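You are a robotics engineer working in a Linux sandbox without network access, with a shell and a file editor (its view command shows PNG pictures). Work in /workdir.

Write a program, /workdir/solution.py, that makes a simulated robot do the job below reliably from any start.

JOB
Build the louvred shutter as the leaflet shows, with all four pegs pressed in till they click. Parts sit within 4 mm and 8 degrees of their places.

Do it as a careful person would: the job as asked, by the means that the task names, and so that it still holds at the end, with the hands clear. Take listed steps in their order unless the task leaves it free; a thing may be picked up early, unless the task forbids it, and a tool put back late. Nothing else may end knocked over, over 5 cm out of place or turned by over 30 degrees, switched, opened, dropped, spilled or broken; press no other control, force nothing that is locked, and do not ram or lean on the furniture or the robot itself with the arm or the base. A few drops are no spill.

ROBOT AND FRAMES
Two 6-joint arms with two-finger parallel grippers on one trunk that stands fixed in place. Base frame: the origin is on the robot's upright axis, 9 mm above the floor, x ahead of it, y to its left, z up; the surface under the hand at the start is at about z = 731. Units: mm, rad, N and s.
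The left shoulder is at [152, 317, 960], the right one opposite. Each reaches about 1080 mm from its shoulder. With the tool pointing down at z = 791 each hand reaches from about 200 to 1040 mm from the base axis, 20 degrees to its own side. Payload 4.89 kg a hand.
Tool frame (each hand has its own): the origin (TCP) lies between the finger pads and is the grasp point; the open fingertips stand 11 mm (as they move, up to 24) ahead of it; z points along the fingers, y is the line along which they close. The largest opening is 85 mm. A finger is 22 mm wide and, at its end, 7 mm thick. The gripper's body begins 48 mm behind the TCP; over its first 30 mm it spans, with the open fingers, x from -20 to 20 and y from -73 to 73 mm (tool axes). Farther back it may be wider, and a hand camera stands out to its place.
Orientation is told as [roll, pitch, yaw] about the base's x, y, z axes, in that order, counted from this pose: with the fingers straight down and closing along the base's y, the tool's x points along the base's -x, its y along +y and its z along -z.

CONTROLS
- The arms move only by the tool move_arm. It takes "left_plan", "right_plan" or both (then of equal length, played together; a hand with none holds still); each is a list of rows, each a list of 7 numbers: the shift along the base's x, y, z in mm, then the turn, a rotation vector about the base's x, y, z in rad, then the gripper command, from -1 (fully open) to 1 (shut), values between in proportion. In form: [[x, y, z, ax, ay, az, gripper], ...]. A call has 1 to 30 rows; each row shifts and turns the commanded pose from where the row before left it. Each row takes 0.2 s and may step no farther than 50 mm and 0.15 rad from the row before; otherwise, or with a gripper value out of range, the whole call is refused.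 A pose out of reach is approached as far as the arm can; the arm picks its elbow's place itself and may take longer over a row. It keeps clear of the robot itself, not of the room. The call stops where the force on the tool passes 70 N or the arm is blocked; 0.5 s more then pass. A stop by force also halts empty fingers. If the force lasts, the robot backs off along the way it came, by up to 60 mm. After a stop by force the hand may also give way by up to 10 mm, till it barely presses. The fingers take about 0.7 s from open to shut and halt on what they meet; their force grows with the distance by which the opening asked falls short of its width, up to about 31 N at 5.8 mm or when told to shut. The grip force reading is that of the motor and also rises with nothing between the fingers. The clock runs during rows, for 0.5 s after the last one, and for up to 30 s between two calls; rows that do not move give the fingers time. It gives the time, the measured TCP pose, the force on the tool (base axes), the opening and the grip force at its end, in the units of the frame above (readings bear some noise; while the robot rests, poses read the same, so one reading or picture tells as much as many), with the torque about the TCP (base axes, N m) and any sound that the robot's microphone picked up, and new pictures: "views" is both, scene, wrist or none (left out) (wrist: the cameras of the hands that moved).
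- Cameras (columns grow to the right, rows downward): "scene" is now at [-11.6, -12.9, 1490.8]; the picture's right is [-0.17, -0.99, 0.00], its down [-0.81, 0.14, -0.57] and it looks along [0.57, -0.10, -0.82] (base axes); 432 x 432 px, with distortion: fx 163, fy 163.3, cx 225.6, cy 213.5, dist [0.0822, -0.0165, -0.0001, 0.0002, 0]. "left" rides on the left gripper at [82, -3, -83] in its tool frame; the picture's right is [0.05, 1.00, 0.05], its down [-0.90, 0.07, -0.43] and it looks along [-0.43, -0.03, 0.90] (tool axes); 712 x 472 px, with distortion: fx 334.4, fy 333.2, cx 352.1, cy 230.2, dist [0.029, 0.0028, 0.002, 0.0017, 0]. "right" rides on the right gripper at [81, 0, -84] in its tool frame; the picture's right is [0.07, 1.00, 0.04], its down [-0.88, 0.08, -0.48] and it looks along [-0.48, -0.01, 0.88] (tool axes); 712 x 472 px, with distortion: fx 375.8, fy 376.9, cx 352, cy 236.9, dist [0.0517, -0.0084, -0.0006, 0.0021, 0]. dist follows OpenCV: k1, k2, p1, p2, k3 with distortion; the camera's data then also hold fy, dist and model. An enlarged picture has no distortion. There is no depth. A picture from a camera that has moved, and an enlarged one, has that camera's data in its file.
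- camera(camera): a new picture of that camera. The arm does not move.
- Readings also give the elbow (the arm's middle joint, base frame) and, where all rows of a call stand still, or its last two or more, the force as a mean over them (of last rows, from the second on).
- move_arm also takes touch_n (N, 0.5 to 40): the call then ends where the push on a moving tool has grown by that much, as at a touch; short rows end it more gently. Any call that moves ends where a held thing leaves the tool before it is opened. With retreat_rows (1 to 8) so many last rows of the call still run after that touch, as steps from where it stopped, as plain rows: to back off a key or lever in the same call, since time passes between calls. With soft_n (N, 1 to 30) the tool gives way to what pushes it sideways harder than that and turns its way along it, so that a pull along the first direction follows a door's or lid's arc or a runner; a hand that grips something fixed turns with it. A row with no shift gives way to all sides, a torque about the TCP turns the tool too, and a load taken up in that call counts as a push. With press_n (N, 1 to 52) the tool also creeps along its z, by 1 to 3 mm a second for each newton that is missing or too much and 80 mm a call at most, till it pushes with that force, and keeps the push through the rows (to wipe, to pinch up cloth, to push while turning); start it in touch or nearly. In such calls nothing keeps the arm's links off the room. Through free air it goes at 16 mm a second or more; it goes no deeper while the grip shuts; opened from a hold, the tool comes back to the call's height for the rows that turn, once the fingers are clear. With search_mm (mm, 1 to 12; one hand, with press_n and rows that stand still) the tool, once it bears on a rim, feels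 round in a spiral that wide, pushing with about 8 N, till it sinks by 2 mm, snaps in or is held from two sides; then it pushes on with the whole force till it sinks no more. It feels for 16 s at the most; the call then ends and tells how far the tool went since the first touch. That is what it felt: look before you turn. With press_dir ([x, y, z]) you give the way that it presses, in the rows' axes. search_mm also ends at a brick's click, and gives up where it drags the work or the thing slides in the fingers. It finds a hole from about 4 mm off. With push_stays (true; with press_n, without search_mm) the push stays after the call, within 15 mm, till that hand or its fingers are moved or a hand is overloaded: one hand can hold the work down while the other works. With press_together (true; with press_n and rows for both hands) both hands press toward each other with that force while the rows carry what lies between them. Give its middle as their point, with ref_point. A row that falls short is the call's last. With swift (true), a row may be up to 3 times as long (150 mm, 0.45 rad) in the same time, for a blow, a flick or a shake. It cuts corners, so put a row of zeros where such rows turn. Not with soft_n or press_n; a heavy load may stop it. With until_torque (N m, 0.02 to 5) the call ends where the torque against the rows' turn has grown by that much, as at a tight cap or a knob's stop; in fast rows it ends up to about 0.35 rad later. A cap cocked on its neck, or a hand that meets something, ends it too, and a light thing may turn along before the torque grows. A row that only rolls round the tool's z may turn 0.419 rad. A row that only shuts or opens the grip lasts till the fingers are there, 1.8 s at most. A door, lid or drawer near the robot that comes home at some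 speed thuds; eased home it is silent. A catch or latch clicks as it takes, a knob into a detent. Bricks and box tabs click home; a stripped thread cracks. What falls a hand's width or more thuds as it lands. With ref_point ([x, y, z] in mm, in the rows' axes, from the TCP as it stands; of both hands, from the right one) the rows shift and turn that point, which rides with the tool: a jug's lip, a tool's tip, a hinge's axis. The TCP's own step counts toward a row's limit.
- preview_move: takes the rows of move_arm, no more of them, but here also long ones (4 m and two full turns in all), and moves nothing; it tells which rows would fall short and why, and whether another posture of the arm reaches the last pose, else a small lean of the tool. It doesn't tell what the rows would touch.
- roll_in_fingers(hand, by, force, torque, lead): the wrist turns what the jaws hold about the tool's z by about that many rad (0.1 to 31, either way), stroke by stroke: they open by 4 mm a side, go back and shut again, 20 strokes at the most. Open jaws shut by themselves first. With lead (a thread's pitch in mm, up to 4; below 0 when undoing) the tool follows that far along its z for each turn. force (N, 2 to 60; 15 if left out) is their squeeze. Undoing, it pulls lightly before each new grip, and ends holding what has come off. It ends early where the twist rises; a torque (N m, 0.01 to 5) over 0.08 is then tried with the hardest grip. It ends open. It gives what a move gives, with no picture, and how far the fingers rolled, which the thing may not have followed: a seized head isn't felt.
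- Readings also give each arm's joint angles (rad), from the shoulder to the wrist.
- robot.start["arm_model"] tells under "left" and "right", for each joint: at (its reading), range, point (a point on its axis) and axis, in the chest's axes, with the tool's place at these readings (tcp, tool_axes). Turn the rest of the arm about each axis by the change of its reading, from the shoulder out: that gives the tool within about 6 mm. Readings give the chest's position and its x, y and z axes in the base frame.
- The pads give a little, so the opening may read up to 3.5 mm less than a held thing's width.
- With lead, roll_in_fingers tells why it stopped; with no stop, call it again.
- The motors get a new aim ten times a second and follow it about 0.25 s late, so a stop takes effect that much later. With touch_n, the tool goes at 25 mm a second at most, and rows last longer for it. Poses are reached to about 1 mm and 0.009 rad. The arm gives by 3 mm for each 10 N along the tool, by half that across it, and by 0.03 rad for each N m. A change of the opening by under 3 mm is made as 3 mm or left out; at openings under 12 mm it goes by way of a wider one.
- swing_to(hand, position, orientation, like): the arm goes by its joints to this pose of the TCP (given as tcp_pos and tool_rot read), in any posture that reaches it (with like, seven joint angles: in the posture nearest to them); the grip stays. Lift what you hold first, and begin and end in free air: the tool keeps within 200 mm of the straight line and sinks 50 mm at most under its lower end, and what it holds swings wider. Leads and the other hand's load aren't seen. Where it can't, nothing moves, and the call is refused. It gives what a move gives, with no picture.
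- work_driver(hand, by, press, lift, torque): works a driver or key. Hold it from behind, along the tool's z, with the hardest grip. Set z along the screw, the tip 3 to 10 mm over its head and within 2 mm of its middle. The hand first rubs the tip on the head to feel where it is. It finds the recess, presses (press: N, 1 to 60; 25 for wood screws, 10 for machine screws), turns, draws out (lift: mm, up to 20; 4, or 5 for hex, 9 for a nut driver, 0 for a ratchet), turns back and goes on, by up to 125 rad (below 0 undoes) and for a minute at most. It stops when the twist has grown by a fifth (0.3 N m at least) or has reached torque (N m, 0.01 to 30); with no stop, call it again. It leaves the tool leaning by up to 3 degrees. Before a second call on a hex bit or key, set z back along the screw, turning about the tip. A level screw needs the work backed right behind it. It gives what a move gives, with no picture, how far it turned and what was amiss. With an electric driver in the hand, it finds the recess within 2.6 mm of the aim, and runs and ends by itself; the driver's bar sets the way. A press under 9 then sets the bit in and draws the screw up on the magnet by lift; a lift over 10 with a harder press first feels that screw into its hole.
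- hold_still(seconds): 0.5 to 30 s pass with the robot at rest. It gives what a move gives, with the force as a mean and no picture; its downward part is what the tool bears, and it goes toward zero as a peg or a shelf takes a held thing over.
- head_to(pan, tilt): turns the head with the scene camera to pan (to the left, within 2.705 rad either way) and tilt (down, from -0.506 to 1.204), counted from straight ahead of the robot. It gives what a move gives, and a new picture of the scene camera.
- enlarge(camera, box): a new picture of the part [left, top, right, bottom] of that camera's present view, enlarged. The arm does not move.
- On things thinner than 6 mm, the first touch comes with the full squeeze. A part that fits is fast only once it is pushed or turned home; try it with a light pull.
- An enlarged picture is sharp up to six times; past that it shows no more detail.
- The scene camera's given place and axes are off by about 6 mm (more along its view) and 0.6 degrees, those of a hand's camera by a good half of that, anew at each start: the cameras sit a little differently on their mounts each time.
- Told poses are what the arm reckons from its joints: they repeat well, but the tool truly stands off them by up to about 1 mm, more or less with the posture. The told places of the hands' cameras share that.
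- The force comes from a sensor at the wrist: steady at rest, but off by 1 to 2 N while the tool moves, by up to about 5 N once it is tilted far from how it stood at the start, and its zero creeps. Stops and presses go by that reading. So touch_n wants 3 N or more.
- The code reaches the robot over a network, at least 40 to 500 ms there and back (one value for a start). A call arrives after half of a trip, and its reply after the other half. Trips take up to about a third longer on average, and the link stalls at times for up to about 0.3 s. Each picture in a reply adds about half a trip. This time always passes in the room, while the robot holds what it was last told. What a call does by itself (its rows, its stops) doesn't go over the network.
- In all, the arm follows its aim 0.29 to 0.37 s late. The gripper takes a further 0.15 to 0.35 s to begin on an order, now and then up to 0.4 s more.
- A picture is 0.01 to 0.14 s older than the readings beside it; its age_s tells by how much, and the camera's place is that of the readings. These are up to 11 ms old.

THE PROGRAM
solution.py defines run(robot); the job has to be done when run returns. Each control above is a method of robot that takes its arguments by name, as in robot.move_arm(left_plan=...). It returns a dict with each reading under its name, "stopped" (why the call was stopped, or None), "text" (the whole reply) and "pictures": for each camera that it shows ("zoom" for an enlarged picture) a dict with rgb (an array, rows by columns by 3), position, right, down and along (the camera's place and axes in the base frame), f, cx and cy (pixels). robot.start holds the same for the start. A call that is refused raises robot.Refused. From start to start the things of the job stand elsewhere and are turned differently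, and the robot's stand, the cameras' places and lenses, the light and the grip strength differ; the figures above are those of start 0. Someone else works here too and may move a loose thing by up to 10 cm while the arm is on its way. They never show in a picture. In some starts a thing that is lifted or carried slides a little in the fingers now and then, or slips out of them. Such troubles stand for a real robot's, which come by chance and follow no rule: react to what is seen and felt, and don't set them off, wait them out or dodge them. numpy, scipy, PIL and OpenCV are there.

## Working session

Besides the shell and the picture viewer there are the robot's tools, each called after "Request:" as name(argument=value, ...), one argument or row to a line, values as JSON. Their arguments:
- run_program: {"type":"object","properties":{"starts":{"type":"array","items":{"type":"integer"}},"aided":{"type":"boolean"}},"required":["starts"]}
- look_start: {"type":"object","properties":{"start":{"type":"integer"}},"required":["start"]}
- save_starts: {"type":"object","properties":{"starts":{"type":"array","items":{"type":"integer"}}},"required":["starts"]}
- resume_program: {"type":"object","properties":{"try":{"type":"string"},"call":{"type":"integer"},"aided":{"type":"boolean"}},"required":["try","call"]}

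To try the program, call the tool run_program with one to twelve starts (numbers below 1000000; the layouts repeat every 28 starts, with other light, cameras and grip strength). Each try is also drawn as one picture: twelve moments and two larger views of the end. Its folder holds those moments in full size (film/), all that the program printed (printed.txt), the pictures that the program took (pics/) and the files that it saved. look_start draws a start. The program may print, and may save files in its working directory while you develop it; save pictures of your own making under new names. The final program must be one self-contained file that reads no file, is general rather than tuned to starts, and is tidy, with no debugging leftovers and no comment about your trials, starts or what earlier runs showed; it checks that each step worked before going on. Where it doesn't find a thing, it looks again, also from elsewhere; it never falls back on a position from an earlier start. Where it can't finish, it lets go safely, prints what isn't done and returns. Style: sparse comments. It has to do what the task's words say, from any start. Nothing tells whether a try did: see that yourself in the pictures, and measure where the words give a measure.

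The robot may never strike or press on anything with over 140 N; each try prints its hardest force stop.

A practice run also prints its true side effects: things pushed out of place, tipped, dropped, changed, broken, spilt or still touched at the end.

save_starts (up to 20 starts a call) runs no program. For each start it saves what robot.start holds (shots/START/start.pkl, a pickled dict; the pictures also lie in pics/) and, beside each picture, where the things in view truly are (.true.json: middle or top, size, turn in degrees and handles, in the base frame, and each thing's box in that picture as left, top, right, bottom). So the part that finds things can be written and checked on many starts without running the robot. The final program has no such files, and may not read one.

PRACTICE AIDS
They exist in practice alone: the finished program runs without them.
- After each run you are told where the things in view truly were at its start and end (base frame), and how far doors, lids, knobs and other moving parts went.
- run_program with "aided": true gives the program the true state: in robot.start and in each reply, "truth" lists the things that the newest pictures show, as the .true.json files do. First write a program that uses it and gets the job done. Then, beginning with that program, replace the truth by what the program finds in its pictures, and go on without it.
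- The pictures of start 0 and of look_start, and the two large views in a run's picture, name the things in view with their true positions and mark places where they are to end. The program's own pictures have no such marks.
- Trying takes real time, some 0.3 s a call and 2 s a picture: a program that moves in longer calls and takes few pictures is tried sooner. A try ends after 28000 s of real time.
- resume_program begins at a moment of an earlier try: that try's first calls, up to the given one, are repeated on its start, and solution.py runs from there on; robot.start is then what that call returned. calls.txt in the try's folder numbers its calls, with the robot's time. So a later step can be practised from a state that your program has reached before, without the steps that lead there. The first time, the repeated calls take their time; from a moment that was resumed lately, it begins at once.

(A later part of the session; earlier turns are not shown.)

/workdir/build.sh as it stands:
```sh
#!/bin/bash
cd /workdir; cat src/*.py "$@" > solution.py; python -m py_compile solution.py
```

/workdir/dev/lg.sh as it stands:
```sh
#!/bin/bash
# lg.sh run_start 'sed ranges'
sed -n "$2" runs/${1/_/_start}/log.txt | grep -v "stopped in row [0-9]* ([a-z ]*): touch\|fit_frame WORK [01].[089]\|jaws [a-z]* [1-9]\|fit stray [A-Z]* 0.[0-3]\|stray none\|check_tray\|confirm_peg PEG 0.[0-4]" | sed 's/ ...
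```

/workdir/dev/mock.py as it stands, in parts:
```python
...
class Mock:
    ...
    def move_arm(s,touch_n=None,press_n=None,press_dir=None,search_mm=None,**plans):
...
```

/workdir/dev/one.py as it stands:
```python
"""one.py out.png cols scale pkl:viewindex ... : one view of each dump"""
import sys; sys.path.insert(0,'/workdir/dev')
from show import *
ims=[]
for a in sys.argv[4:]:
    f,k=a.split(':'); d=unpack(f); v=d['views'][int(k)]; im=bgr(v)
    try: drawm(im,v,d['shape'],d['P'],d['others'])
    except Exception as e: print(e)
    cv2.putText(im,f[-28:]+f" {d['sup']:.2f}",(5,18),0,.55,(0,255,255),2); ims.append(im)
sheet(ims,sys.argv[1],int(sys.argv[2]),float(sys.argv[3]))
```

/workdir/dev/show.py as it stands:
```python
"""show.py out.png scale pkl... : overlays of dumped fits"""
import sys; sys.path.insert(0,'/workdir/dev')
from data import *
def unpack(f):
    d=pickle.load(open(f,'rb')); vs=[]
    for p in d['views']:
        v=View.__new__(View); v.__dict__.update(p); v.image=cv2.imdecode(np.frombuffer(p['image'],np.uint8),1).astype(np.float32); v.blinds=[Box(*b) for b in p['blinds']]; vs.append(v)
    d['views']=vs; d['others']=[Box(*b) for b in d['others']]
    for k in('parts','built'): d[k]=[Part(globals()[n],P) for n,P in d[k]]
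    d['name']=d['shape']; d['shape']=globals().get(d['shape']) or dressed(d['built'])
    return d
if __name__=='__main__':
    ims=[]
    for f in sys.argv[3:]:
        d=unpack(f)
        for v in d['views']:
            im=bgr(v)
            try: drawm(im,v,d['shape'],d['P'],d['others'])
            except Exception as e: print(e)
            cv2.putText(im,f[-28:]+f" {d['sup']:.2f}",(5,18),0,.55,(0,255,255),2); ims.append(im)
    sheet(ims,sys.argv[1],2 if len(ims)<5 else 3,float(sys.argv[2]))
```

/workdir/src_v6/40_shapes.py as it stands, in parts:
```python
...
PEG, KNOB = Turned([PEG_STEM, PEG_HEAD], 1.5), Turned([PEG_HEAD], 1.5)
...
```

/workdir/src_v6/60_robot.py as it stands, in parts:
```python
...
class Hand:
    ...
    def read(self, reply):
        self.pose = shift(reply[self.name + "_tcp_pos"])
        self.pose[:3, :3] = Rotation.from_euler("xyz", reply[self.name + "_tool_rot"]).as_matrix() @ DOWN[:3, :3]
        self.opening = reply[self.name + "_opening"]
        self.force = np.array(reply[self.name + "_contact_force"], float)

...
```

View /workdir/runs/024_start410/film.png

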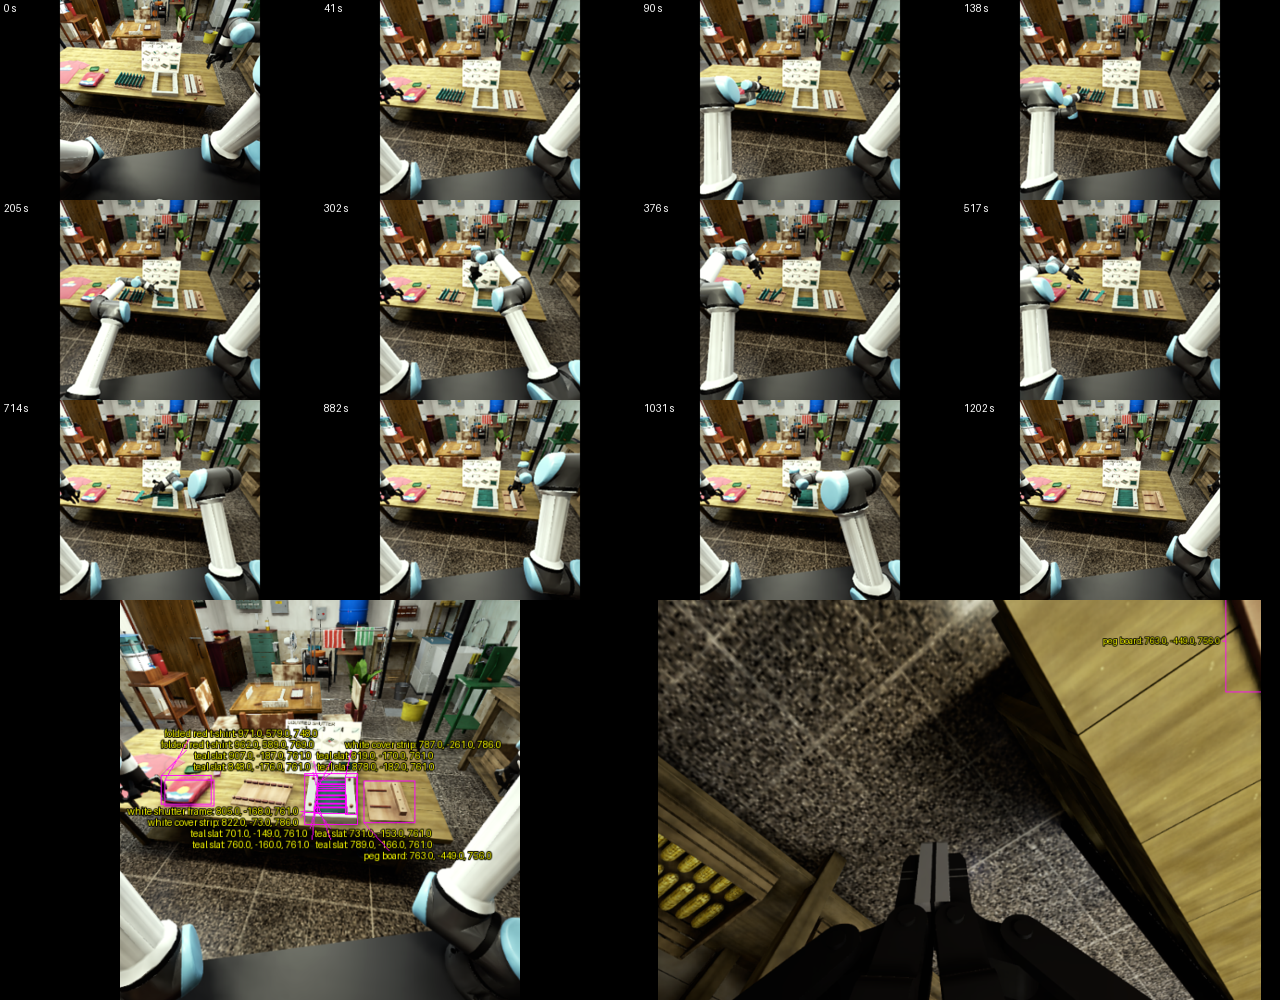

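```bash
cd /workdir && cat > dev/lc.sh <<'EOF'
#!/bin/bash
# lc.sh run_start from to  (call numbers)
r=$(awk -v a=$2 -v b=$3 '{n=substr($1,2)+0; if(n>=a&&n<=b){if(!f)f=NR; l=NR}} END{print f","l"p"}' runs/${1/_/_start}/log.txt); dev/lg.sh $1 $r
EOF
chmod +x dev/lc.sh; echo 402; grep -n DONE runs/024_start402/log.txt | awk '{printf "%s %s; ",$1,$6}'; echo; dev/lc.sh 024_402 536 612; echo 420; dev/lc.sh 024_420 338 362
```

```text
402
34:[63 1; 66:[84 2; 98:[105 3; 160:[149 4; 224:[195 5; 286:[239 6; 321:[264 7; 343:[286 8; 421:[348 9; 441:[368 10; 493:[438 11; 580:[479 11; 814:[642 11; 863:[683 12; 908:[713 13; 954:[745 14; 
[536] jaws right 0 -> 16.0 at [1055.5 -430.5 758.7] tilt 50 cam [ 0.3 -0.6 0.7]
[538] fit refine_hold PEG 0.85 d [ 0.5 -0.6 1.6] r[ 0.3 -0.5 0. ] true [0.7 0.6 0.5]
[538] fit refine_hold PEG 0.86 d [ 0.7 -0.6 1.7] r[ 0.6 -1.4 -0. ] true [0.6 0.7 0.4]
[538] fit check_hold PEG 0.86 d [ 0.7 -0.6 1.7] r[ 0.6 -1.4 -0. ] true [0.6 0.7 0.4]
[540] fit refine_hold PEG 0.86 d [-0.8 0.6 -0.8] r[ 0.5 2.7 -0. ] true [ 1.5 -0.2 0.2]
[540] fit refine_hold PEG 0.88 d [-0.9 0.6 -0.9] r[ 0.5 2.5 -0. ] true [ 1.5 -0.1 0.2]
[540] fit check_hold PEG 0.88 d [-0.9 0.6 -0.9] r[ 0.5 2.5 -0. ] true [ 1.5 -0.1 0.2]
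[541] fit fit_frame WORK 0.69 d [-0.6 -0. -0.1] r[-0. 0. 0.1] 
[542] fit insert_peg STRIP 0.67 d [-0.2 -0.2 0. ] r[ 0.2 -0. 0.1] true [-0.5 0. 0.2]
[549] fit fit_frame WORK 0.67 d [0.1 0.1 0.2] r[-0. 0. -0.1] 
[549] fit fit_frame WORK 0.67 d [0.1 0.1 0.2] r[-0. 0. -0.1] 
[549] fit fit_frame WORK 0.15 d [-0. -0.8 -2.1] r[-0. 0. -0.5] 
[549] fit fit_frame WORK 0.12 d [-2.2 -1. -1.6] r[-0. 0. -1.1] 
[549] fit fit_frame WORK 0.18 d [-1.9 -1. -2.3] r[-0. 0. -0.3] 
[549] fit fit_frame WORK 0.22 d [ 1.6 -1.1 -2.9] r[-0. -0. 0.1] 
[549] fit fit_frame WORK 0.35 d [ 1.5 -3.2 0.1] r[ 0. -0. 0.] 
[551] fit sitting PEG 0.97 d [ 1. -0.1 7.6] r[-0.7 0.3 0. ] true [-1.6 -2.2 4.7]
[554] feel left [ -0.3 -0. -15.2] F[0.2 0.6 0.8]
[555] play PRESS [904.4 57.8 836.7] F[ 4.7 2.7 52.2] op 0.0 {'stopped': None}
[556] play PRESS [904.6 57.6 836.7] F[ 5.9 2. 52.1] op 0.0 {'stopped': None}
[557] play PRESS [904.7 57.4 836.6] F[ 6.3 1.5 51.6] op 0.0 {'stopped': None}
[558] SETBACK fill the peg did not click
[561] fit fit_frame WORK 0.73 d [-0.3 3.9 -0. ] r[-0. 0. 0.2] 
[561] fit fit_frame WORK 0.73 d [-0.3 3.9 -0. ] r[-0. 0. 0.2] 
[561] fit fit_frame WORK 0.29 d [-3.9 3.9 -0.1] r[0. 0. 0.2] 
[561] fit fit_frame WORK 0.31 d [ 0. 4.1 -0.3] r[ 0. -0. 0.2] 
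[561] fit fit_frame WORK 0.28 d [-0.8 3.9 -0.3] r[-0. 0. 0.2] 
[561] fit fit_frame WORK 0.29 d [ 0.7 4.2 -0.3] r[-0. -0. 0.2] 
[561] fit fit_frame WORK 0.26 d [-1.3 1.9 -0.2] r[ 0. -0. 0.2] 
[561] fit fit_frame WORK 0.32 d [ 1.2 1.8 -0.2] r[ 0. -0. 0.2] 
[561] fit fit_frame WORK 0.22 d [-0. 2. -0.2] r[ 0. -0. 0.2] 
[561] fit fit_frame WORK 0.30 d [-0. 1.7 -0.1] r[ 0. -0. 0.2] 
[561] fit fit_frame WORK 0.16 d [-0.2 3.4 -1. ] r[0. 0. 1.1] 
[563] fit fit_frame WORK 0.72 d [ 0.3 0.2 -0.2] r[-0. -0. 0.] 
[563] fit fit_frame WORK 0.72 d [ 0.3 0.2 -0.2] r[-0. -0. 0.] 
[563] fit fit_frame WORK 0.28 d [-3.4 0.3 -0.3] r[ 0. -0. 0.] 
[563] fit fit_frame WORK 0.29 d [ 0.5 0.2 -0.3] r[ 0. -0. -0.] 
[563] fit fit_frame WORK 0.27 d [-0.1 0.3 -0.4] r[-0. -0. 0.] 
[563] fit fit_frame WORK 0.28 d [ 1.1 0.2 -0.4] r[ 0. -0. -0.] 
[563] fit fit_frame WORK 0.25 d [-1.7 -1.8 -0.2] r[ 0. -0. -0.] 
[563] fit fit_frame WORK 0.30 d [ 1.6 -1.8 -0.2] r[ 0. -0. -0.] 
[563] fit fit_frame WORK 0.22 d [ 0. -1.9 -0.2] r[ 0. -0. -0.1] 
[563] fit fit_frame WORK 0.30 d [ 0. -1.8 -0.2] r[ 0. -0. -0.] 
[563] fit fit_frame WORK 0.14 d [ 0.5 -0.5 -1. ] r[0. 0. 1.] 
[565] fit sitting PEG 0.86 d [ 1.8 -2.6 5.6] r[ 0. 0.6 -0. ] true [-1.9 -3.2 7.1]
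[567] feel left [ -0.3 0.3 -15.4] F[0.2 0.6 0.6]
[568] play PRESS [902.7 58.1 836.2] F[11.6 -0.7 52. ] op 0.0 {'stopped': None}
[569] play PRESS [902.5 57.6 836.1] F[12.6 -1.9 53.8] op 0.0 {'stopped': None}
[570] play PRESS [902.7 57.2 836.1] F[12.4 -2.8 51.8] op 0.0 {'stopped': None}
[572] feel left [ -3.7 0.3 -14.5] F[0.9 0.4 3.2]
[572] SETBACK fill the peg did not click
[575] fit fit_frame WORK 0.67 d [-0.1 -0. -0.1] r[-0. 0. -0.] 
[575] fit fit_frame WORK 0.67 d [-0.1 -0. -0.1] r[-0. 0. -0.] 
[575] fit fit_frame WORK 0.16 d [-2.9 -1.7 3.4] r[0. 0. 0.2] 
[575] fit fit_frame WORK 0.16 d [ 1.2 -1.1 2.6] r[0. 0. 0.] 
[575] fit fit_frame WORK 0.13 d [-0.4 -1.6 1.9] r[0. 0. 0.5] 
[575] fit fit_frame WORK 0.17 d [ 2.8 -0.8 1.7] r[ 0. 0. -0.] 
[575] fit fit_frame WORK 0.17 d [-2.3 -2. 0.4] r[ 0. 0. -3.] 
[575] fit fit_frame WORK 0.20 d [ 0.2 -0.6 0.6] r[ 0. 0. -3.] 
[575] fit fit_frame WORK 0.14 d [-0.1 -3.7 0.4] r[ 0. 0. -3.] 
[575] fit fit_frame WORK 0.15 d [ 0.1 -0.1 3. ] r[ 0. 0. -2.9] 
[575] fit fit_frame WORK 0.12 d [-0.3 -5.2 0.3] r[ 0. 0. -2.9] 
[577] fit fit_frame WORK 0.68 d [ 0. -0. -0.1] r[-0. 0. 0.] 
[577] fit fit_frame WORK 0.68 d [ 0. -0. -0.1] r[-0. 0. 0.] 
[577] fit fit_frame WORK 0.17 d [-2.5 -1.7 3.6] r[ 0. -0. 0.2] 
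[577] fit fit_frame WORK 0.16 d [ 0.2 -1. 2.5] r[0. 0. 0.] 
[577] fit fit_frame WORK 0.13 d [ 1.2 -1.7 1.7] r[0. 0. 0.6] 
[577] fit fit_frame WORK 0.17 d [ 0.5 -0.8 1.8] r[ 0. 0. -0.] 
[577] fit fit_frame WORK 0.10 d [-5.2 -2.2 0.4] r[ 0. 0. -1.6] 
[577] fit fit_frame WORK 0.20 d [-4.4 0.1 0.5] r[ 0. 0. -3.] 
[577] fit fit_frame WORK 0.14 d [ 0.3 -3.2 0.5] r[ 0. 0. -2.9] 
[577] fit fit_frame WORK 0.18 d [0. 0.1 4. ] r[ 0. 0. -2.9] 
[577] fit fit_frame WORK 0.12 d [-0.2 -4.6 0.3] r[ 0. 0. -2.9] 
[579] fit sitting PEG 0.86 d [ 1.5 -0.9 9.3] r[-0.4 1.2 -0. ] true [-1.5 -3. 3.2]
[581] feel left [ -0.1 0.6 -15.2] F[0.5 0.4 1.1]
[582] play PRESS [903.3 55.6 836.4] F[-5.1 -0.6 51.8] op 0.0 {'stopped': None}
[583] play PRESS [904.1 55.6 836.2] F[-5.2 -0.2 52.2] op 0.0 {'stopped': None}
[584] play PRESS [904.6 56.1 836.2] F[-3.3 0.3 51.6] op 0.0 {'stopped': None}
[586] feel left [ -2.1 0.9 -14.6] F[0.2 0. 2.6]
[586] SETBACK fill the peg did not click
[589] fit fit_frame WORK 0.72 d [ 0. -0.1 0.1] r[-0. 0. -0.] 
[589] fit fit_frame WORK 0.72 d [ 0. -0.1 0.1] r[-0. 0. -0.] 
[589] fit fit_frame WORK 0.31 d [ 6.1 -0.1 0.4] r[ 0. -0. -0.] 
[589] fit fit_frame WORK 0.29 d [ 0.6 -0.2 0.4] r[ 0. -0. -0.1] 
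[589] fit fit_frame WORK 0.27 d [-0.9 -0.1 0.3] r[ 0. -0. -0.] 
[589] fit fit_frame WORK 0.27 d [-0.3 -0.2 0.4] r[ 0. -0. -0.] 
[589] fit fit_frame WORK 0.26 d [-4.9 -2.2 0.4] r[ 0. 0. -0.] 
[589] fit fit_frame WORK 0.32 d [-2.8 -2.2 0.4] r[ 0. -0. -0.] 
[589] fit fit_frame WORK 0.21 d [-0. -2.2 0.5] r[ 0. 0. -0.] 
[589] fit fit_frame WORK 0.30 d [-0. -2.1 0.4] r[ 0. -0. -0.1] 
[589] fit fit_frame WORK 0.18 d [ 0. -2.2 0.5] r[ 0. 0. -0.] 
[591] fit fit_frame WORK 0.71 d [-0.2 0.1 0.2] r[-0. 0. -0.] 
[591] fit fit_frame WORK 0.71 d [-0.2 0.1 0.2] r[-0. 0. -0.] 
[591] fit fit_frame WORK 0.28 d [-6.1 0.1 0.5] r[ 0. -0. 0.] 
[591] fit fit_frame WORK 0.29 d [0.1 0.1 0.4] r[ 0. -0. -0.] 
[591] fit fit_frame WORK 0.27 d [-1.1 0.1 0.4] r[ 0. -0. 0.] 
[591] fit fit_frame WORK 0.27 d [-0.7 0.1 0.4] r[-0. -0. -0.] 
[591] fit fit_frame WORK 0.26 d [-5. -1.9 0.4] r[ 0. -0. -0.] 
[591] fit fit_frame WORK 0.31 d [-3. -1.9 0.5] r[ 0. -0. -0.] 
[591] fit fit_frame WORK 0.21 d [ 0.1 -1.9 0.5] r[ 0. -0. -0.] 
[591] fit fit_frame WORK 0.30 d [-0. -1.9 0.5] r[ 0. -0. -0.] 
[591] fit fit_frame WORK 0.19 d [-0. -2. 0.5] r[ 0. 0. -0.] 
[593] fit sitting PEG 0.86 d [ 1.9 -0.4 9.2] r[-0.7 2. -0. ] true [-1.7 -3.6 3. ]
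[595] fit fit_frame WORK 0.22 d [-0. -0.7 -1.5] r[ 0. 0. -0.3] 
[595] fit fit_frame WORK 0.21 d [-0. -0.1 0.2] r[ 0. -0. -0.1] 
[595] fit fit_frame WORK 0.17 d [-4.9 -0.1 -0.1] r[ 0. -0. -0.1] 
[595] fit fit_frame WORK 0.21 d [ 3.5 -1.3 -2.3] r[ 0. -0.1 0. ] 
[595] fit fit_frame WORK 0.16 d [ 0.2 -2.2 0.2] r[ 0. -0. -0.1] 
[595] fit fit_frame WORK 0.23 d [-2.3 -2.2 0.1] r[ 0. -0. -0.1] 
[595] fit fit_frame WORK 0.13 d [ 1. -2.4 -0.8] r[ 0. -0. 0.3] 
[595] fit fit_frame WORK 0.22 d [-0. -2.2 0.1] r[ 0. -0. -0.1] 
[595] fit fit_frame WORK 0.11 d [ 2.2 -1.8 -0.6] r[ 0. -0. 1.2] 
[595] fit sitting LAID_STRIP 0.99 d [ 0.8 -2.1 -0.1] r[ 0. 0.1 -1.2] 
[595] fit sitting LAID_STRIP 0.27 d [-2.1 -1. 0.1] r[0. 0. 0.6] 
[595] fit sitting STRIP 0.35 d [-0. 0.2 0.2] r[ 0.1 0. -0.3] true [-1.3 -2.8 0.5]
420
[340] fit fit_frame WORK 0.77 d [-0.2 0.1 -0.2] r[ 0. 0. -0.] 
[340] fit fit_frame WORK 0.77 d [ 1. -4.7 -0.2] r[ 0. 0. -0.] 
[340] fit fit_frame WORK 0.28 d [-2.3 -4.7 0.1] r[-0. 0. -0.] 
[340] fit fit_frame WORK 0.27 d [ 0.9 -4.7 -0. ] r[ 0. 0. -0.] 
[340] fit fit_frame WORK 0.27 d [-0.8 -4.7 0.1] r[-0. 0. -0.1] 
[340] fit fit_frame WORK 0.25 d [ 3.8 -4.8 0. ] r[ 0. 0. -0.] 
[340] fit fit_frame WORK 0.25 d [-1.8 -6.5 -0.1] r[ 0. 0. -0.] 
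[340] fit fit_frame WORK 0.26 d [ 2.8 -6.4 -0. ] r[ 0. 0. -0.] 
[340] fit fit_frame WORK 0.19 d [-0.1 -6.5 -0.1] r[ 0. 0. -0.] 
[340] fit fit_frame WORK 0.77 d [-5.7 -6.4 -0.2] r[ 0. 0. -0.] 
[340] fit fit_frame WORK 0.19 d [-1.4 -6.5 -0.2] r[ 0. 0. -0.] 
[342] fit sitting PEG 0.95 d [-0.8 0.6 11.6] r[-0.7 -0.8 0. ] true [ 1.1 -1. 1.2]
[344] feel left [ -0.5 0.2 -15.1] F[0.6 0.6 1.2]
[345] play PRESS [871.5 -41.5 850.1] F[-3.3 -3.5 52.8] op 0.0 {'stopped': None}
[346] play PRESS [872.4 -41.7 850.2] F[-0.7 -2.4 52.5] op 0.0 {'stopped': None}
[347] play PRESS [873.3 -41.5 849.9] F[-0.6 -2.8 52.5] op 0.0 {'stopped': None}
[348] SETBACK fill the peg did not click
[351] fit fit_frame WORK 0.79 d [ 0. 0.1 -0.1] r[0. 0. 0.] 
[351] fit fit_frame WORK 0.79 d [ 1.3 -4.7 -0.1] r[0. 0. 0.] 
[351] fit fit_frame WORK 0.29 d [-2.3 -4.7 0.2] r[-0. 0. -0.] 
[351] fit fit_frame WORK 0.26 d [ 1.1 -4.7 0.1] r[0. 0. 0.] 
[351] fit fit_frame WORK 0.28 d [-0.5 -4.7 0.2] r[-0. 0. -0.] 
[351] fit fit_frame WORK 0.25 d [ 3.5 -4.7 0.1] r[0. 0. 0.] 
[351] fit fit_frame WORK 0.24 d [-1.2 -6.4 0. ] r[0. 0. 0.] 
[351] fit fit_frame WORK 0.27 d [ 2.8 -6.4 0.1] r[0. 0. 0.] 
[351] fit fit_frame WORK 0.19 d [ 4.5 -6.4 -0. ] r[0. 0. 0.] 
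[351] fit fit_frame WORK 0.79 d [-5.4 -6.4 -0.1] r[0. 0. 0.] 
[351] fit fit_frame WORK 0.19 d [-3. -6.4 -0.1] r[-0. 0. 0.] 
[353] fit fit_frame WORK 0.79 d [-0. -0.2 -0. ] r[ 0. 0. -0.] 
[353] fit fit_frame WORK 0.79 d [ 1.2 -5. 0. ] r[ 0. 0. -0.] 
[353] fit fit_frame WORK 0.28 d [-2.5 -4.9 0.2] r[-0. -0. -0.] 
[353] fit fit_frame WORK 0.27 d [ 0.9 -5. 0.1] r[ 0. 0. -0.] 
[353] fit fit_frame WORK 0.28 d [-0.6 -4.9 0.2] r[-0. 0. -0.] 
[353] fit fit_frame WORK 0.25 d [ 3.1 -5. 0.2] r[0. 0. 0.] 
[353] fit fit_frame WORK 0.25 d [-1.9 -6.7 0.1] r[ 0. 0. -0.] 
[353] fit fit_frame WORK 0.27 d [ 2.1 -6.7 0.1] r[ 0. 0. -0.] 
[353] fit fit_frame WORK 0.21 d [ 6.7 -6.8 0.1] r[ 0. 0. -0.1] 
[353] fit fit_frame WORK 0.79 d [-5.5 -6.7 0. ] r[ 0. 0. -0.] 
[353] fit fit_frame WORK 0.19 d [-2. -6.7 0. ] r[ 0. 0. -0.] 
[355] fit sitting PEG 0.94 d [-0.7 1. 12.9] r[-0.3 -1.7 -0. ] true [ 0.8 -0.4 -1.3]
[357] feel left [ 0.3 0.1 -15.4] F[-0.4 0.3 1.7]
[358] play PRESS [870.8 -42.4 850.5] F[-5.9 -4.3 52.5] op 0.0 {'stopped': None}
[359] play PRESS [871.6 -42. 850.1] F[-2.2 -3.5 51.8] op 0.0 {'stopped': None}
[360] play PRESS [872.5 -41.9 849.8] F[-0.7 -4.9 51.7] op 0.0 {'stopped': None}
[361] ! right ['heard: snap'] F [0.6, 1.2, 3.5] op 0.0
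[362] fill DONE 12
```

```bash
cd /workdir && sed -i 's/fit_frame WORK \[01\].\[089\]/fit_frame WORK [01].[0-3789]\\|refine_hold/' dev/lg.sh && cat > dev/presses.py <<'EOF'
import sys,glob,re,numpy as np
for run in sys.argv[1:]:
  for r in sorted(glob.glob(f'runs/{run}_*')):
    L=open(r+'/log.txt').read().split('\n'); out=[]; 
    for i,l in enumerate(L):
        if 'fit sitting PEG' in l and 'true' in l:
            v=[np.array(x.split(),float) for x in re.findall(r'\[([-\d. ]+)\]',l)]; t=v[0]+v[2]
        if 'PRESS' in l and 'PRESS' not in L[i-1] and not('PRESS' in L[i-2] and 'heard' in L[i-1]):
            k=i; seq=''
            while 'PRESS' in L[k] or 'heard' in L[k]:
                if 'PRESS' in L[k]: seq+='S' if 'snap' in L[k] else '-'
                elif 'PRESS' not in L[k+1]: seq+='R'
                k+=1
            F=np.array(re.search(r'F\[([-\d. ]+)\]',l).group(1).split(),float)
            out.append(f"{seq}(o{np.hypot(*t[:2]):.1f} z{t[2]:.0f} f{np.hypot(*F[:2]):.0f})")
    print(r[5:8],r[14:],' '.join(out))
EOF
python dev/presses.py 018 023 024
```

```text
018 311 S(o0.4 z13 f14) S(o0.6 z14 f11) S(o1.5 z17 f11)
018 315 S(o1.5 z17 f11) S(o1.3 z13 f12) S(o0.6 z15 f15) S(o0.5 z15 f11)
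018 318 S(o0.5 z11 f12) S(o0.9 z14 f11) -(o7.1 z24 f14) S(o2.0 z14 f11)
018 319 S(o1.3 z12 f7) S(o1.2 z14 f6) S(o1.5 z9 f12) S(o0.3 z9 f14)
018 320 
018 325 S(o0.7 z15 f11) S(o0.3 z14 f15) S(o0.9 z10 f12) S(o1.1 z14 f14)
018 327 S(o1.6 z14 f8) S(o0.8 z16 f4) S(o0.7 z9 f15) S(o0.7 z16 f10)
018 328 S(o0.7 z14 f12) S(o1.0 z14 f13) S(o0.6 z16 f11) S(o0.3 z16 f11)
018 329 S(o1.6 z9 f10) S(o1.0 z15 f8) S(o1.6 z9 f13) S(o1.5 z14 f9)
018 330 S(o0.8 z10 f12) S(o0.8 z10 f11) S(o1.2 z14 f10) S(o1.7 z15 f10)
018 333 S(o0.8 z14 f12) S(o0.6 z16 f7) S(o0.4 z14 f11) S(o0.7 z14 f10)
018 334 S(o0.9 z15 f9) S(o0.6 z16 f9) S(o0.4 z10 f11) S(o0.6 z17 f10)
023 337 -(o0.6 z17 f3) -(o0.6 z17 f1) S(o1.0 z14 f11) S(o0.0 z18 f8) S(o0.0 z18 f15) S(o0.7 z16 f10)
023 394 -(o0.7 z16 f2) S(o0.5 z8 f14) S(o0.8 z11 f10) S(o0.7 z14 f14) S(o1.3 z16 f9)
023 395 -(o1.3 z16 f2) S(o0.9 z14 f13) S(o1.1 z14 f14)
023 402 -(o199.3 z2 f1) -(o199.3 z2 f3) S(o0.8 z13 f12) S(o1.4 z10 f8) S(o0.6 z9 f12) S(o0.8 z15 f7)
023 404 -(o0.8 z15 f2) S(o1.4 z13 f14) S(o2.5 z13 f7) S(o0.8 z14 f11) S(o2.3 z15 f5)
023 405 -(o2.3 z15 f4) S(o0.3 z15 f12) S(o1.2 z15 f14) S(o0.8 z15 f12) S(o0.7 z17 f12)
023 407 -(o0.7 z17 f2) S(o1.0 z14 f12) -R(o1.6 z12 f4) S(o1.3 z15 f15) -(o3.3 z17 f5) -R(o2.2 z12 f12)
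023 409 -(o2.2 z12 f3) S(o2.3 z11 f9) S(o0.7 z15 f14) -(o5.5 z14 f10) -(o4.7 z13 f10) -(o4.8 z8 f10) -(o2.8 z12 f8) -(o3.0 z12 f10) -(o1.9 z12 f11) S(o1.7 z11 f12) S(o3.2 z13 f7)
023 410 -(o3.2 z13 f4) S(o1.1 z9 f13) S(o1.8 z14 f16)
023 415 -(o197.4 z0 f4) S(o1.2 z10 f13) S(o1.9 z16 f6) S(o1.7 z15 f11) S(o1.3 z16 f11)
023 416 -(o1.3 z16 f2) S(o1.4 z15 f10) S(o0.4 z9 f10) S(o1.4 z9 f13) S(o1.4 z15 f12)
023 419 -(o1.4 z15 f3) S(o0.3 z14 f11) S(o0.4 z14 f7) S(o1.2 z18 f12) S(o0.1 z16 f12)
024 337 S(o0.3 z16 f12) S(o2.8 z14 f3) S(o1.2 z14 f15) S(o0.7 z9 f12)
024 395 S(o1.0 z15 f14) S(o0.9 z14 f12) S(o0.9 z14 f13) S(o0.7 z14 f7)
024 402 S(o1.6 z10 f12) ---(o2.4 z12 f5) ---(o5.8 z13 f12) ---(o3.9 z12 f5) S(o1.1 z10 f9) S(o0.7 z13 f10) S(o1.4 z12 f10)
024 407 S(o0.6 z10 f10) S(o2.1 z14 f10) S(o0.4 z17 f14) S(o2.2 z17 f11)
024 409 S(o2.4 z15 f11) S(o2.0 z10 f14) S(o2.8 z17 f15) S(o0.6 z15 f11)
024 410 S(o0.6 z14 f12) S(o1.2 z10 f14) S(o0.5 z9 f13) S(o1.6 z15 f9)
024 416 S(o0.9 z14 f10) S(o0.4 z9 f10) S(o1.4 z10 f12) S(o1.4 z16 f10)
024 420 S(o1.3 z16 f11) ---(o0.5 z13 f5) ---R(o0.6 z12 f7) S(o1.1 z15 f11) S(o0.6 z18 f11)
024 427 S(o1.5 z16 f7) S(o1.2 z10 f2) S(o1.0 z14 f12) S(o0.8 z14 f11)
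024 429 S(o0.3 z14 f12) S(o1.6 z18 f11) S(o0.5 z14 f10) S(o0.8 z15 f13)
024 440 S(o1.2 z14 f11) S(o1.4 z14 f11) S(o0.6 z16 f10) S(o1.2 z12 f11)
024 446 S(o0.4 z10 f16) S(o0.8 z17 f14) S(o0.5 z13 f13) S(o1.0 z16 f8)
```

```bash
cd /workdir && sed -n '553,556p' runs/024_start402/calls.txt | cut -c1-160; sed -n '343,346p' runs/024_start420/calls.txt | cut -c1-160; cat > solution.py <<'EOF'
def run(robot):
    s = robot.start
    name = min(("left", "right"), key=lambda n: s[n + "_tcp_pos"][2])
    def show(tag, r):
        print(tag, r[name + "_tcp_pos"], r[name + "_contact_force"], r.get("heard"), (r.get("stopped") or "")[:170], r.get("clock"))
    still = {name + "_plan": [[0, 0, 0, 0, 0, 0, 1]] * 15}
    show("start", s)
    show("press", robot.move_arm(**still, press_n=52, press_dir=[0, 0, -1]))
    show("lift", robot.move_arm(**{name + "_plan": [[0, 0, 4, 0, 0, 0, 1]] * 2}))
    r = robot.move_arm(**still, press_n=52, press_dir=[0, 0, -1], search_mm=5)
    show("search", r)
    print([l[:200] for l in r["text"].split("\n") if not l.startswith(("left", "right", "chest", "head", "clock"))])
EOF
```

```text
553 1063.7 s move_arm
554 1066.0 s move_arm
555 1069.7 s move_arm
556 1073.3 s move_arm
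343 647.8 s move_arm
344 650.1 s move_arm
345 653.9 s move_arm
346 657.6 s move_arm
```

Request:
resume_program(
  try="024_start420",
  call=344,
  aided=true,
)

```text
start 420: the program ran to its end; ended at 672 s after 3 calls; force stops 0; side effects: sh peg3 is still touched; picture: runs/025_start420/film.png
truly, at the start (base frame, mm): white shutter frame middle [745.0, -117.0, 768.0], turned -104.0 degrees; teal slat middle [861.0, 320.0, 775.0], turned 83.0 degrees; teal slat middle [856.0, 285.0, 775.0], turned 83.0 degrees; teal slat middle [852.0, 249.0, 775.0], turned 83.0 degrees; teal slat middle [847.0, 213.0, 775.0], turned 83.0 degrees; teal slat middle [842.0, 177.0, 775.0], turned 83.0 degrees; teal slat middle [838.0, 142.0, 775.0], turned 83.0 degrees; teal slat middle [833.0, 106.0, 775.0], turned 83.0 degrees; teal slat middle [829.0, 70.0, 775.0], turned 83.0 degrees; white cover strip middle [720.0, -363.0, 769.0], turned 162.0 degrees; white cover strip middle [726.0, -441.0, 769.0], turned 168.0 degrees; wooden peg middle [664.0, -493.0, 777.0], turned -67.0 degrees; wooden peg middle [721.0, -513.0, 777.0], turned 133.0 degrees; wooden peg middle [537.0, -420.0, 753.0], turned 125.0 degrees; peg board middle [710.0, -451.0, 763.0], turned -109.0 degrees; slat board middle [845.0, 195.0, 757.0], turned -97.0 degrees
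truly, at the end (base frame, mm): white shutter frame middle [745.0, -117.0, 768.0], turned -104.0 degrees; teal slat middle [742.0, -131.0, 768.0], turned 76.0 degrees; teal slat middle [770.0, -14.0, 768.0], turned 76.0 degrees; teal slat middle [764.0, -44.0, 768.0], turned 76.0 degrees; teal slat middle [756.0, -73.0, 768.0], turned 76.0 degrees; teal slat middle [749.0, -102.0, 768.0], turned 76.0 degrees; teal slat middle [720.0, -218.0, 768.0], turned -104.0 degrees; teal slat middle [726.0, -189.0, 768.0], turned 76.0 degrees; teal slat middle [733.0, -160.0, 768.0], turned 76.0 degrees; white cover strip middle [651.0, -93.0, 793.0], turned 76.0 degrees; white cover strip middle [837.0, -141.0, 793.0], turned -104.0 degrees; wooden peg middle [862.0, -46.0, 806.0], turned 105.0 degrees; shutter leaflet middle [1086.0, -132.0, 878.0], turned -92.0 degrees; slat board middle [845.0, 195.0, 757.0], turned -97.0 degrees; folded red t-shirt middle [879.0, 600.0, 777.0], turned -100.0 degrees; folded red t-shirt middle [888.0, 590.0, 755.0], turned -103.0 degrees
start [869.9, -41.9, 851.1] [0.6, 0.6, 1.2] None stopped in row 8 (right hand): the force on the tool changed by as much as was asked; the commanded pose now lies on the row's line, as far along as the tool got 650.1
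press [871.3, -41.4, 850.2] [-3.3, -2.8, 51.2] None  653.9
lift [872.9, -40.8, 850.0] [2.2, 0.1, 37.8] None  655.0
search [875.2, -45.5, 849.8] [2.7, 0.8, 8.4] None  672.0
['the right tool went since the first touch: [2.4, -4.5, -0.3]']
```

Request:
resume_program(
  try="024_start402",
  call=554,
  aided=true,
)

```text
start 402: the program ran to its end; ended at 1088 s after 3 calls; force stops 0; side effects: sh peg3 is still touched; picture: runs/026_start402/film.png
truly, at the start (base frame, mm): white shutter frame middle [812.0, -49.0, 755.0], turned -84.0 degrees; teal slat middle [823.0, 414.0, 762.0], turned 90.0 degrees; teal slat middle [823.0, 378.0, 762.0], turned 90.0 degrees; teal slat middle [824.0, 342.0, 762.0], turned 90.0 degrees; teal slat middle [824.0, 306.0, 762.0], turned 90.0 degrees; teal slat middle [824.0, 270.0, 762.0], turned 90.0 degrees; teal slat middle [825.0, 234.0, 762.0], turned 90.0 degrees; teal slat middle [825.0, 198.0, 762.0], turned 90.0 degrees; teal slat middle [825.0, 162.0, 762.0], turned 90.0 degrees; white cover strip middle [855.0, -277.0, 756.0], turned 6.0 degrees; white cover strip middle [855.0, -347.0, 756.0], turned -176.0 degrees; wooden peg middle [835.0, -471.0, 740.0], turned 159.0 degrees; wooden peg middle [898.0, -402.0, 763.0], turned -2.0 degrees; slat board middle [824.0, 288.0, 744.0], turned -90.0 degrees; peg board middle [863.0, -351.0, 750.0], turned -84.0 degrees
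truly, at the end (base frame, mm): white shutter frame middle [811.0, -47.0, 755.0], turned -84.0 degrees; teal slat middle [811.0, -31.0, 754.0], turned 96.0 degrees; teal slat middle [804.0, 29.0, 754.0], turned 96.0 degrees; teal slat middle [801.0, 58.0, 754.0], turned 96.0 degrees; teal slat middle [819.0, -121.0, 754.0], turned 96.0 degrees; teal slat middle [806.0, -1.0, 754.0], turned 96.0 degrees; teal slat middle [813.0, -61.0, 754.0], turned 96.0 degrees; teal slat middle [816.0, -91.0, 754.0], turned 96.0 degrees; teal slat middle [822.0, -151.0, 754.0], turned 96.0 degrees; white cover strip middle [902.0, -38.0, 780.0], turned 96.0 degrees; white cover strip middle [715.0, -57.0, 780.0], turned -84.0 degrees; shutter leaflet middle [1132.0, -1.0, 864.0], turned -94.0 degrees; slat board middle [824.0, 287.0, 744.0], turned -89.0 degrees; peg board middle [863.0, -351.0, 750.0], turned -84.0 degrees
start [899.4, 58.1, 837.4] [0.2, 0.6, 0.8] None stopped in row 9 (left hand): the force on the tool changed by as much as was asked; the commanded pose now lies on the row's line, as far along as the tool got 1066.0
press [904.5, 57.6, 836.7] [5.2, 2.6, 52.1] None  1069.7
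lift [903.5, 57.4, 836.8] [4.2, 0.5, 40.2] None  1070.7
search [900.6, 53.3, 836.9] [1.4, 0.1, 8.1] None  1087.6
['the left tool went since the first touch: [-3.0, -4.2, 0.1]']
```

```bash
cd /workdir && ./build.sh dev/debug.py; sh() { awk -v a=$2 -v b=$3 '{n=substr($1,2)+0; if(n>=a&&n<=b)print}' runs/${1/_/_start}/log.txt | grep "feel\|insert_peg\|check_hold\|jaws\|sitting\|recheck" | sed 's/ [0-9]*s r[0-9]*\]/]/; s/  */ /g' | cut -c1-120; }; echo 420; sh 024_420 328 343; echo 402; sh 024_402 540 548; sh 024_402 505 530 | grep LAID;  grep -n "heard" -B12 runs/023_start407/log.txt | grep -v "PRESS" | grep "sitting PEG" | cut -c1-30; python - <<'EOF'
import glob,re,numpy as np
# final feel of each peg insertion vs where it stood afterwards
o=[]
for r in sorted(glob.glob('runs/024_*')):
    L=open(r+'/log.txt').read().split('\n'); last=None
    for l in L:
        if 'insert_peg' in l: last=0
        if last is not None and 'feel left' in l and 'load' in l: last=l
        if last and 'fit sitting PEG' in l:
            v=[np.array(x.split(),float) for x in re.findall(r'\[([-\d. ]+)\]',l)]; w=[np.array(x.split(),float) for x in re.findall(r'\[([-\d. ]+)\]',last)]
            o.append(f"g{w[2][2]+w[0][2]-49:.0f}/s{w[2][2]-49:.0f}/t{(v[0]+v[2])[2]:.0f}"); last=None
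print(' '.join(sorted(o)))
EOF
```

```text
420
[329] fit check_hold PEG 0.96 d [ 0.6 -0. 0. ] r[ 0.2 -1.7 0. ] true [0.5 0.8 0.5]
[331] fit check_hold PEG 0.93 d [-0.8 0.1 -0.1] r[ 0. 0.5 -0. ] true [ 0.7 -0.6 0.1]
[333] fit insert_peg STRIP 0.76 d [-0. -0.1 0.1] r[0. 0.1 0. ] true [-0.1 0. -0.5]
[335] feel left [-0.5 0.4 -0.4] F[-0.2 -0.6 1.3] load [-99.4 95.6 66.6]
[336] feel left [0.7 0.2 0. ] F[0.3 0.3 2.2] load [-99.3 94.3 61.2]
[337] jaws right 23 -> 22.8 at [844. -53.9 826.8] tilt 52 cam [-0.5 -0.3 -0.8]
[342] fit sitting PEG 0.95 d [-0.8 0.6 11.6] r[-0.7 -0.8 0. ] true [ 1.1 -1. 1.2]
402
[540] fit check_hold PEG 0.88 d [-0.9 0.6 -0.9] r[ 0.5 2.5 -0. ] true [ 1.5 -0.1 0.2]
[542] fit insert_peg STRIP 0.67 d [-0.2 -0.2 0. ] r[ 0.2 -0. 0.1] true [-0.5 0. 0.2]
[544] feel left [-0.3 -0.2 0. ] F[ 0.3 0.5 -0.5] load [-100.3 95.7 66.2]
[545] feel left [-0.1 -0.2 0.1] F[-0.2 0.7 -0.5] load [-100.2 95.5 63.9]
[546] jaws right 23 -> 22.4 at [874.9 48.1 814.6] tilt 44 cam [-0.6 -0.4 -0.7]
[513] fit sitting LAID_STRIP 0.98 d [ 0.8 -0.5 0.4] r[ 0. -0.1 -0.3] 
[513] fit sitting LAID_STRIP 0.47 d [-2.4 1.4 0.3] r[-0. 0.1 -0.8] 
288-[425 971s r1308]   fit sit
329-[492 1140s r1564]   fit si
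351-[520 1203s r1683]   fit si
399-[591 1370s r1967]   fit si
g11/s14/t16 g11/s16/t18 g12/s12/t12 g12/s12/t12 g12/s12/t13 g12/s13/t14 g12/s14/t15 g12/s14/t15 g12/s15/t16 g12/s15/t16 g12/s15/t17 g12/s15/t18 g13/s15/t10 g13/s15/t14 g13/s16/t16 g13/s16/t17 g13/s16/t17 g15/s15/t12 g16/s16/t17 g5/s12/t15 g5/s8/t10 g6/s12/t14 g6/s12/t14 g6/s12/t14 g6/s12/t15 g6/s13/t13 g6/s13/t13 g6/s13/t14 g6/s13/t14 g6/s13/t14 g6/s14/t14 g6/s14/t15 g6/s15/t16 g6/s9/t10 g6/s9/t10 g6/s9/t10 g6/s9/t10 g6/s9/t9 g6/s9/t9 g6/s9/t9 g7/s12/t14 g7/s13/t14 g7/s13/t14 g7/s13/t14 g7/s13/t14 g7/s14/t15 g7/s15/t16 g7/s9/t10 g7/s9/t10
```

```bash
cd /workdir && dev/lc.sh 024_402 596 683 | grep -v "fit_frame" | cut -c1-125 | head -40; echo 407; dev/lc.sh 024_407 90 112 | grep -v fit_frame| cut -c1-125
```

```text
[620] fit stray STRIP 0.84 d [-3. -2.9 0.4] r[ 2.5 -0.2 -0.1] true [-1.1 0.1 0.1]
[620] fit stray STRIP 0.84 d [90.8 8.6 48.4] r[ 1.9 -1.9 -84.1] true [-1.1 0.1 0.1]
[620] stray [902. -39.1 779.9] r[ 1.9 -1.9 -84.1]
[620] find STRIP missing 0 [902 -39 780]
[620] plan_pick left [902. -39.1 779.9] grasp 28 [-25.4 0. 24. ] w40 tilt 30 cam [ 0.1 -0.9 0.5]
[625] fit close_in STRIP 0.90 d [-0.9 -0.3 0.3] r[-0.3 0. 0.1] true [-0.2 0.4 -0.2]
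[628] jaws left 0 -> 40.0 at [897.5 -12.6 804.2] tilt 30 cam [ 0.1 -0.9 0.5]
[630] fit check_hold STRIP 0.93 d [-0.2 -0.6 0.2] r[ 0.2 0.1 -0.2] true [-0.1 0.3 -0.8]
[632] fit check_hold STRIP 0.95 d [-0. 0.3 -0.3] r[-0.4 0. 0. ] true [-0.4 0.5 -1. ]
[642] fit sitting LAID_STRIP 1.00 d [ 1.1 -0.6 0.1] r[ 0. -0. -0.3] 
[642] fit sitting LAID_STRIP 0.24 d [-2.3 0.6 0.2] r[-0. 0.1 -0.3] 
[642] fill DONE 11
[644] fit sitting LAID_STRIP 1.00 d [ 1. -0.5 0. ] r[ 0. -0. -0.3] 
[644] fit sitting LAID_STRIP 0.05 d [-1.4 1. 0.3] r[-0. 0.1 -0.2] 
[651] fit confirm_peg PEG 0.95 d [ 1.1 -2.2 -33.6] r[-1.7 -1.9 0. ] true [-0.4 1.3 0.9]
[651] fit confirm_peg PEG 0.68 d [-0. -2.1 34.4] r[ 0.1 -0.1 -0. ] true [ 0. 0.8 20.4]
[655] fit confirm_peg PEG 0.85 d [34.5 0.7 -0.9] r[-0.2 -0.5 -0. ] true [-0.4 -0.1 -0.3]
[655] find PEG missing 0 [897 60 790] [ 898 -403 762] [ 835 -471 740]
[655] plan_pick left [896.6 59.7 789.7] grasp 12 [ 2.1 0. 32.8] w16 tilt 9 cam [-0.9 0.4 -0.1]
[660] fit close_in PEG 0.66 d [-4.2 -0.6 0.8] r[ 0.1 -0.3 -0. ] true [2.8 0.7 1.5]
[663] jaws left 0 -> 16.0 at [899.3 58.1 823.4] tilt 8 cam [-0.9 0.4 -0.1]
[665] fit check_hold PEG 0.74 d [0.1 0.2 0.7] r[ 0.1 -4.4 0. ] true [ 2.3 -0.1 1.3]
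[667] fit check_hold PEG 0.78 d [ 1. 0.2 -0.1] r[ 0.4 -4.3 -0. ] true [ 1.3 -0.7 0.4]
[669] fit insert_peg STRIP 0.95 d [0. 0.1 0.1] r[ 0.1 -0. 0.1] true [-0.7 0.2 -0.1]
[672] feel left [-0.6 -0.1 -2.1] F[-0.2 0.6 2.6] load [-99.8 95.5 57.6]
[678] fit sitting PEG 0.88 d [0.3 0.6 6.6] r[-0.3 0.1 -0. ] true [-1.1 -1.4 3.1]
[680] feel left [ -0.8 0.4 -12.2] F[0.3 0.4 0.1]
[681] ! left ['heard: snap'] F [-8.2, 4.7, 51.7] op 0.0
[681] play PRESS [900.8 59.4 825.7] F[-8.2 4.7 51.7] op 0.0 {'stopped': None, 'heard': 'snap'}
[683] fill DONE 12
407
[94] fit check_hold SLAT 0.70 d [ 0.3 0. -0.2] r[0. 1.3 0.1] true [0.3 0.1 0.3]
[98] fit sitting SLAT 0.50 d [-0.1 -0. -0.5] r[ 0.1 0.2 -0. ] true [ 0.6 -0.5 0.6]
[98] SETBACK fill the slat does not sit in its place
[102] fit sitting SLAT 0.49 d [-0.1 0. -0.5] r[0. 0.2 0. ] true [ 0.4 -0.2 0.8]
```

```bash
cd /workdir && export OMP_NUM_THREADS=1; dev/lc.sh 024_407 112 175 | grep -v fit_frame| cut -c1-125 | head -20; ls runs/024_start407/f*sitting* | head -8 | tr '\n' ' '; python dev/one.py v/a.png 2 1 runs/024_start407/f098_sitting.pkl:0 runs/024_start407/f154_sitting.pkl:0
```

```text
[122] fit stray SLAT 0.64 d [ 2.3 -4.2 5. ] r[-2.6 11.6 0.8] true [-2. 0.6 -0.3]
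[122] fit stray SLAT 0.64 d [-2. -5.5 -2.3] r[ 4.8 11.4 -0.9] true [2. 0.6 0.3]
[122] fit stray SLAT 0.64 d [-0.6 3.6 -0.2] r[ -2.9 -10. -0.2] true [ 2. -0.6 -0.3]
[122] fit stray SLAT 0.64 d [ 1.3 -4.3 2.8] r[ 0.5 11.4 -0.3] true [-2. 0.6 -0.3]
[122] fit stray SLAT 0.70 d [-1.6 5.5 -7.3] r[-0.4 8. 0.1] true [-0.2 -0.5 0.3]
[122] fit stray SLAT 0.65 d [-1. 2.8 9.9] r[ 0.5 -4.9 0.4] true [-2. -0.6 0.4]
[122] fit stray SLAT 0.62 d [-1.3 -1.3 9.9] r[ 0.6 -4.7 0.4] true [-1.9 -0.6 0.3]
[122] fit rested SLAT 0.65 d [ 0.3 -0. -0. ] r[ 0. 0. -0.] true [-0.5 -0.5 0.1]
[122] fit stray SLAT 0.66 d [-32.6 -1.5 30. ] r[0. 0. 3.3] true [-0.5 -0.5 0.1]
[122] stray [ 987.5 -169.5 763.9] r[0. 0. 3.3]
[122] fit stray SLAT 0.64 d [-1.7 2.4 -2.5] r[-0.6 11.2 0.3] true [2. 0.7 0.3]
[122] fit stray SLAT 0.64 d [-1.6 -1.5 1.9] r[ -1.7 -11.4 -0.2] true [ 2. -0.7 -0.3]
[122] fit stray SLAT 0.65 d [ 0.7 4.6 -0.1] r[ 0.9 -10.1 0.2] true [-2. -0.6 0.3]
[122] fit stray SLAT 0.64 d [-1.7 1.6 -2.9] r[-0.1 11.5 0.2] true [2. 0.7 0.3]
[122] fit stray SLAT 0.64 d [1.7 3.5 3.3] r[ 0.4 11.3 -0.3] true [-2. 0.6 -0.3]
[122] fit stray SLAT 0.65 d [-1. 2.8 9.9] r[ 0.5 -4.9 0.4] true [-2. -0.6 0.4]
[122] fit stray SLAT 0.62 d [-1.3 -1.3 9.9] r[ 0.6 -4.7 0.4] true [-1.9 -0.6 0.3]
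[122] fit rested SLAT 0.62 d [-1.6 0. 0. ] r[ 0. -0. -0.1] true [-0.4 -0.7 0.1]
[122] fit stray SLAT 0.62 d [ 3.3 0.7 30. ] r[ 0. -0. 3.3] true [-0.4 -0.7 0.1]
[122] stray [1023.4 -167.3 763.9] r[ 0. -0. 3.3]
runs/024_start407/f075_sitting.pkl runs/024_start407/f098_sitting.pkl runs/024_start407/f102_sitting.pkl runs/024_start407/f154_sitting.pkl runs/024_start407/f158_sitting.pkl runs/024_start407/f220_sitting.pkl runs/024_start407/f243_sitting.pkl runs/024_start407/f264_sitting.pkl 
```

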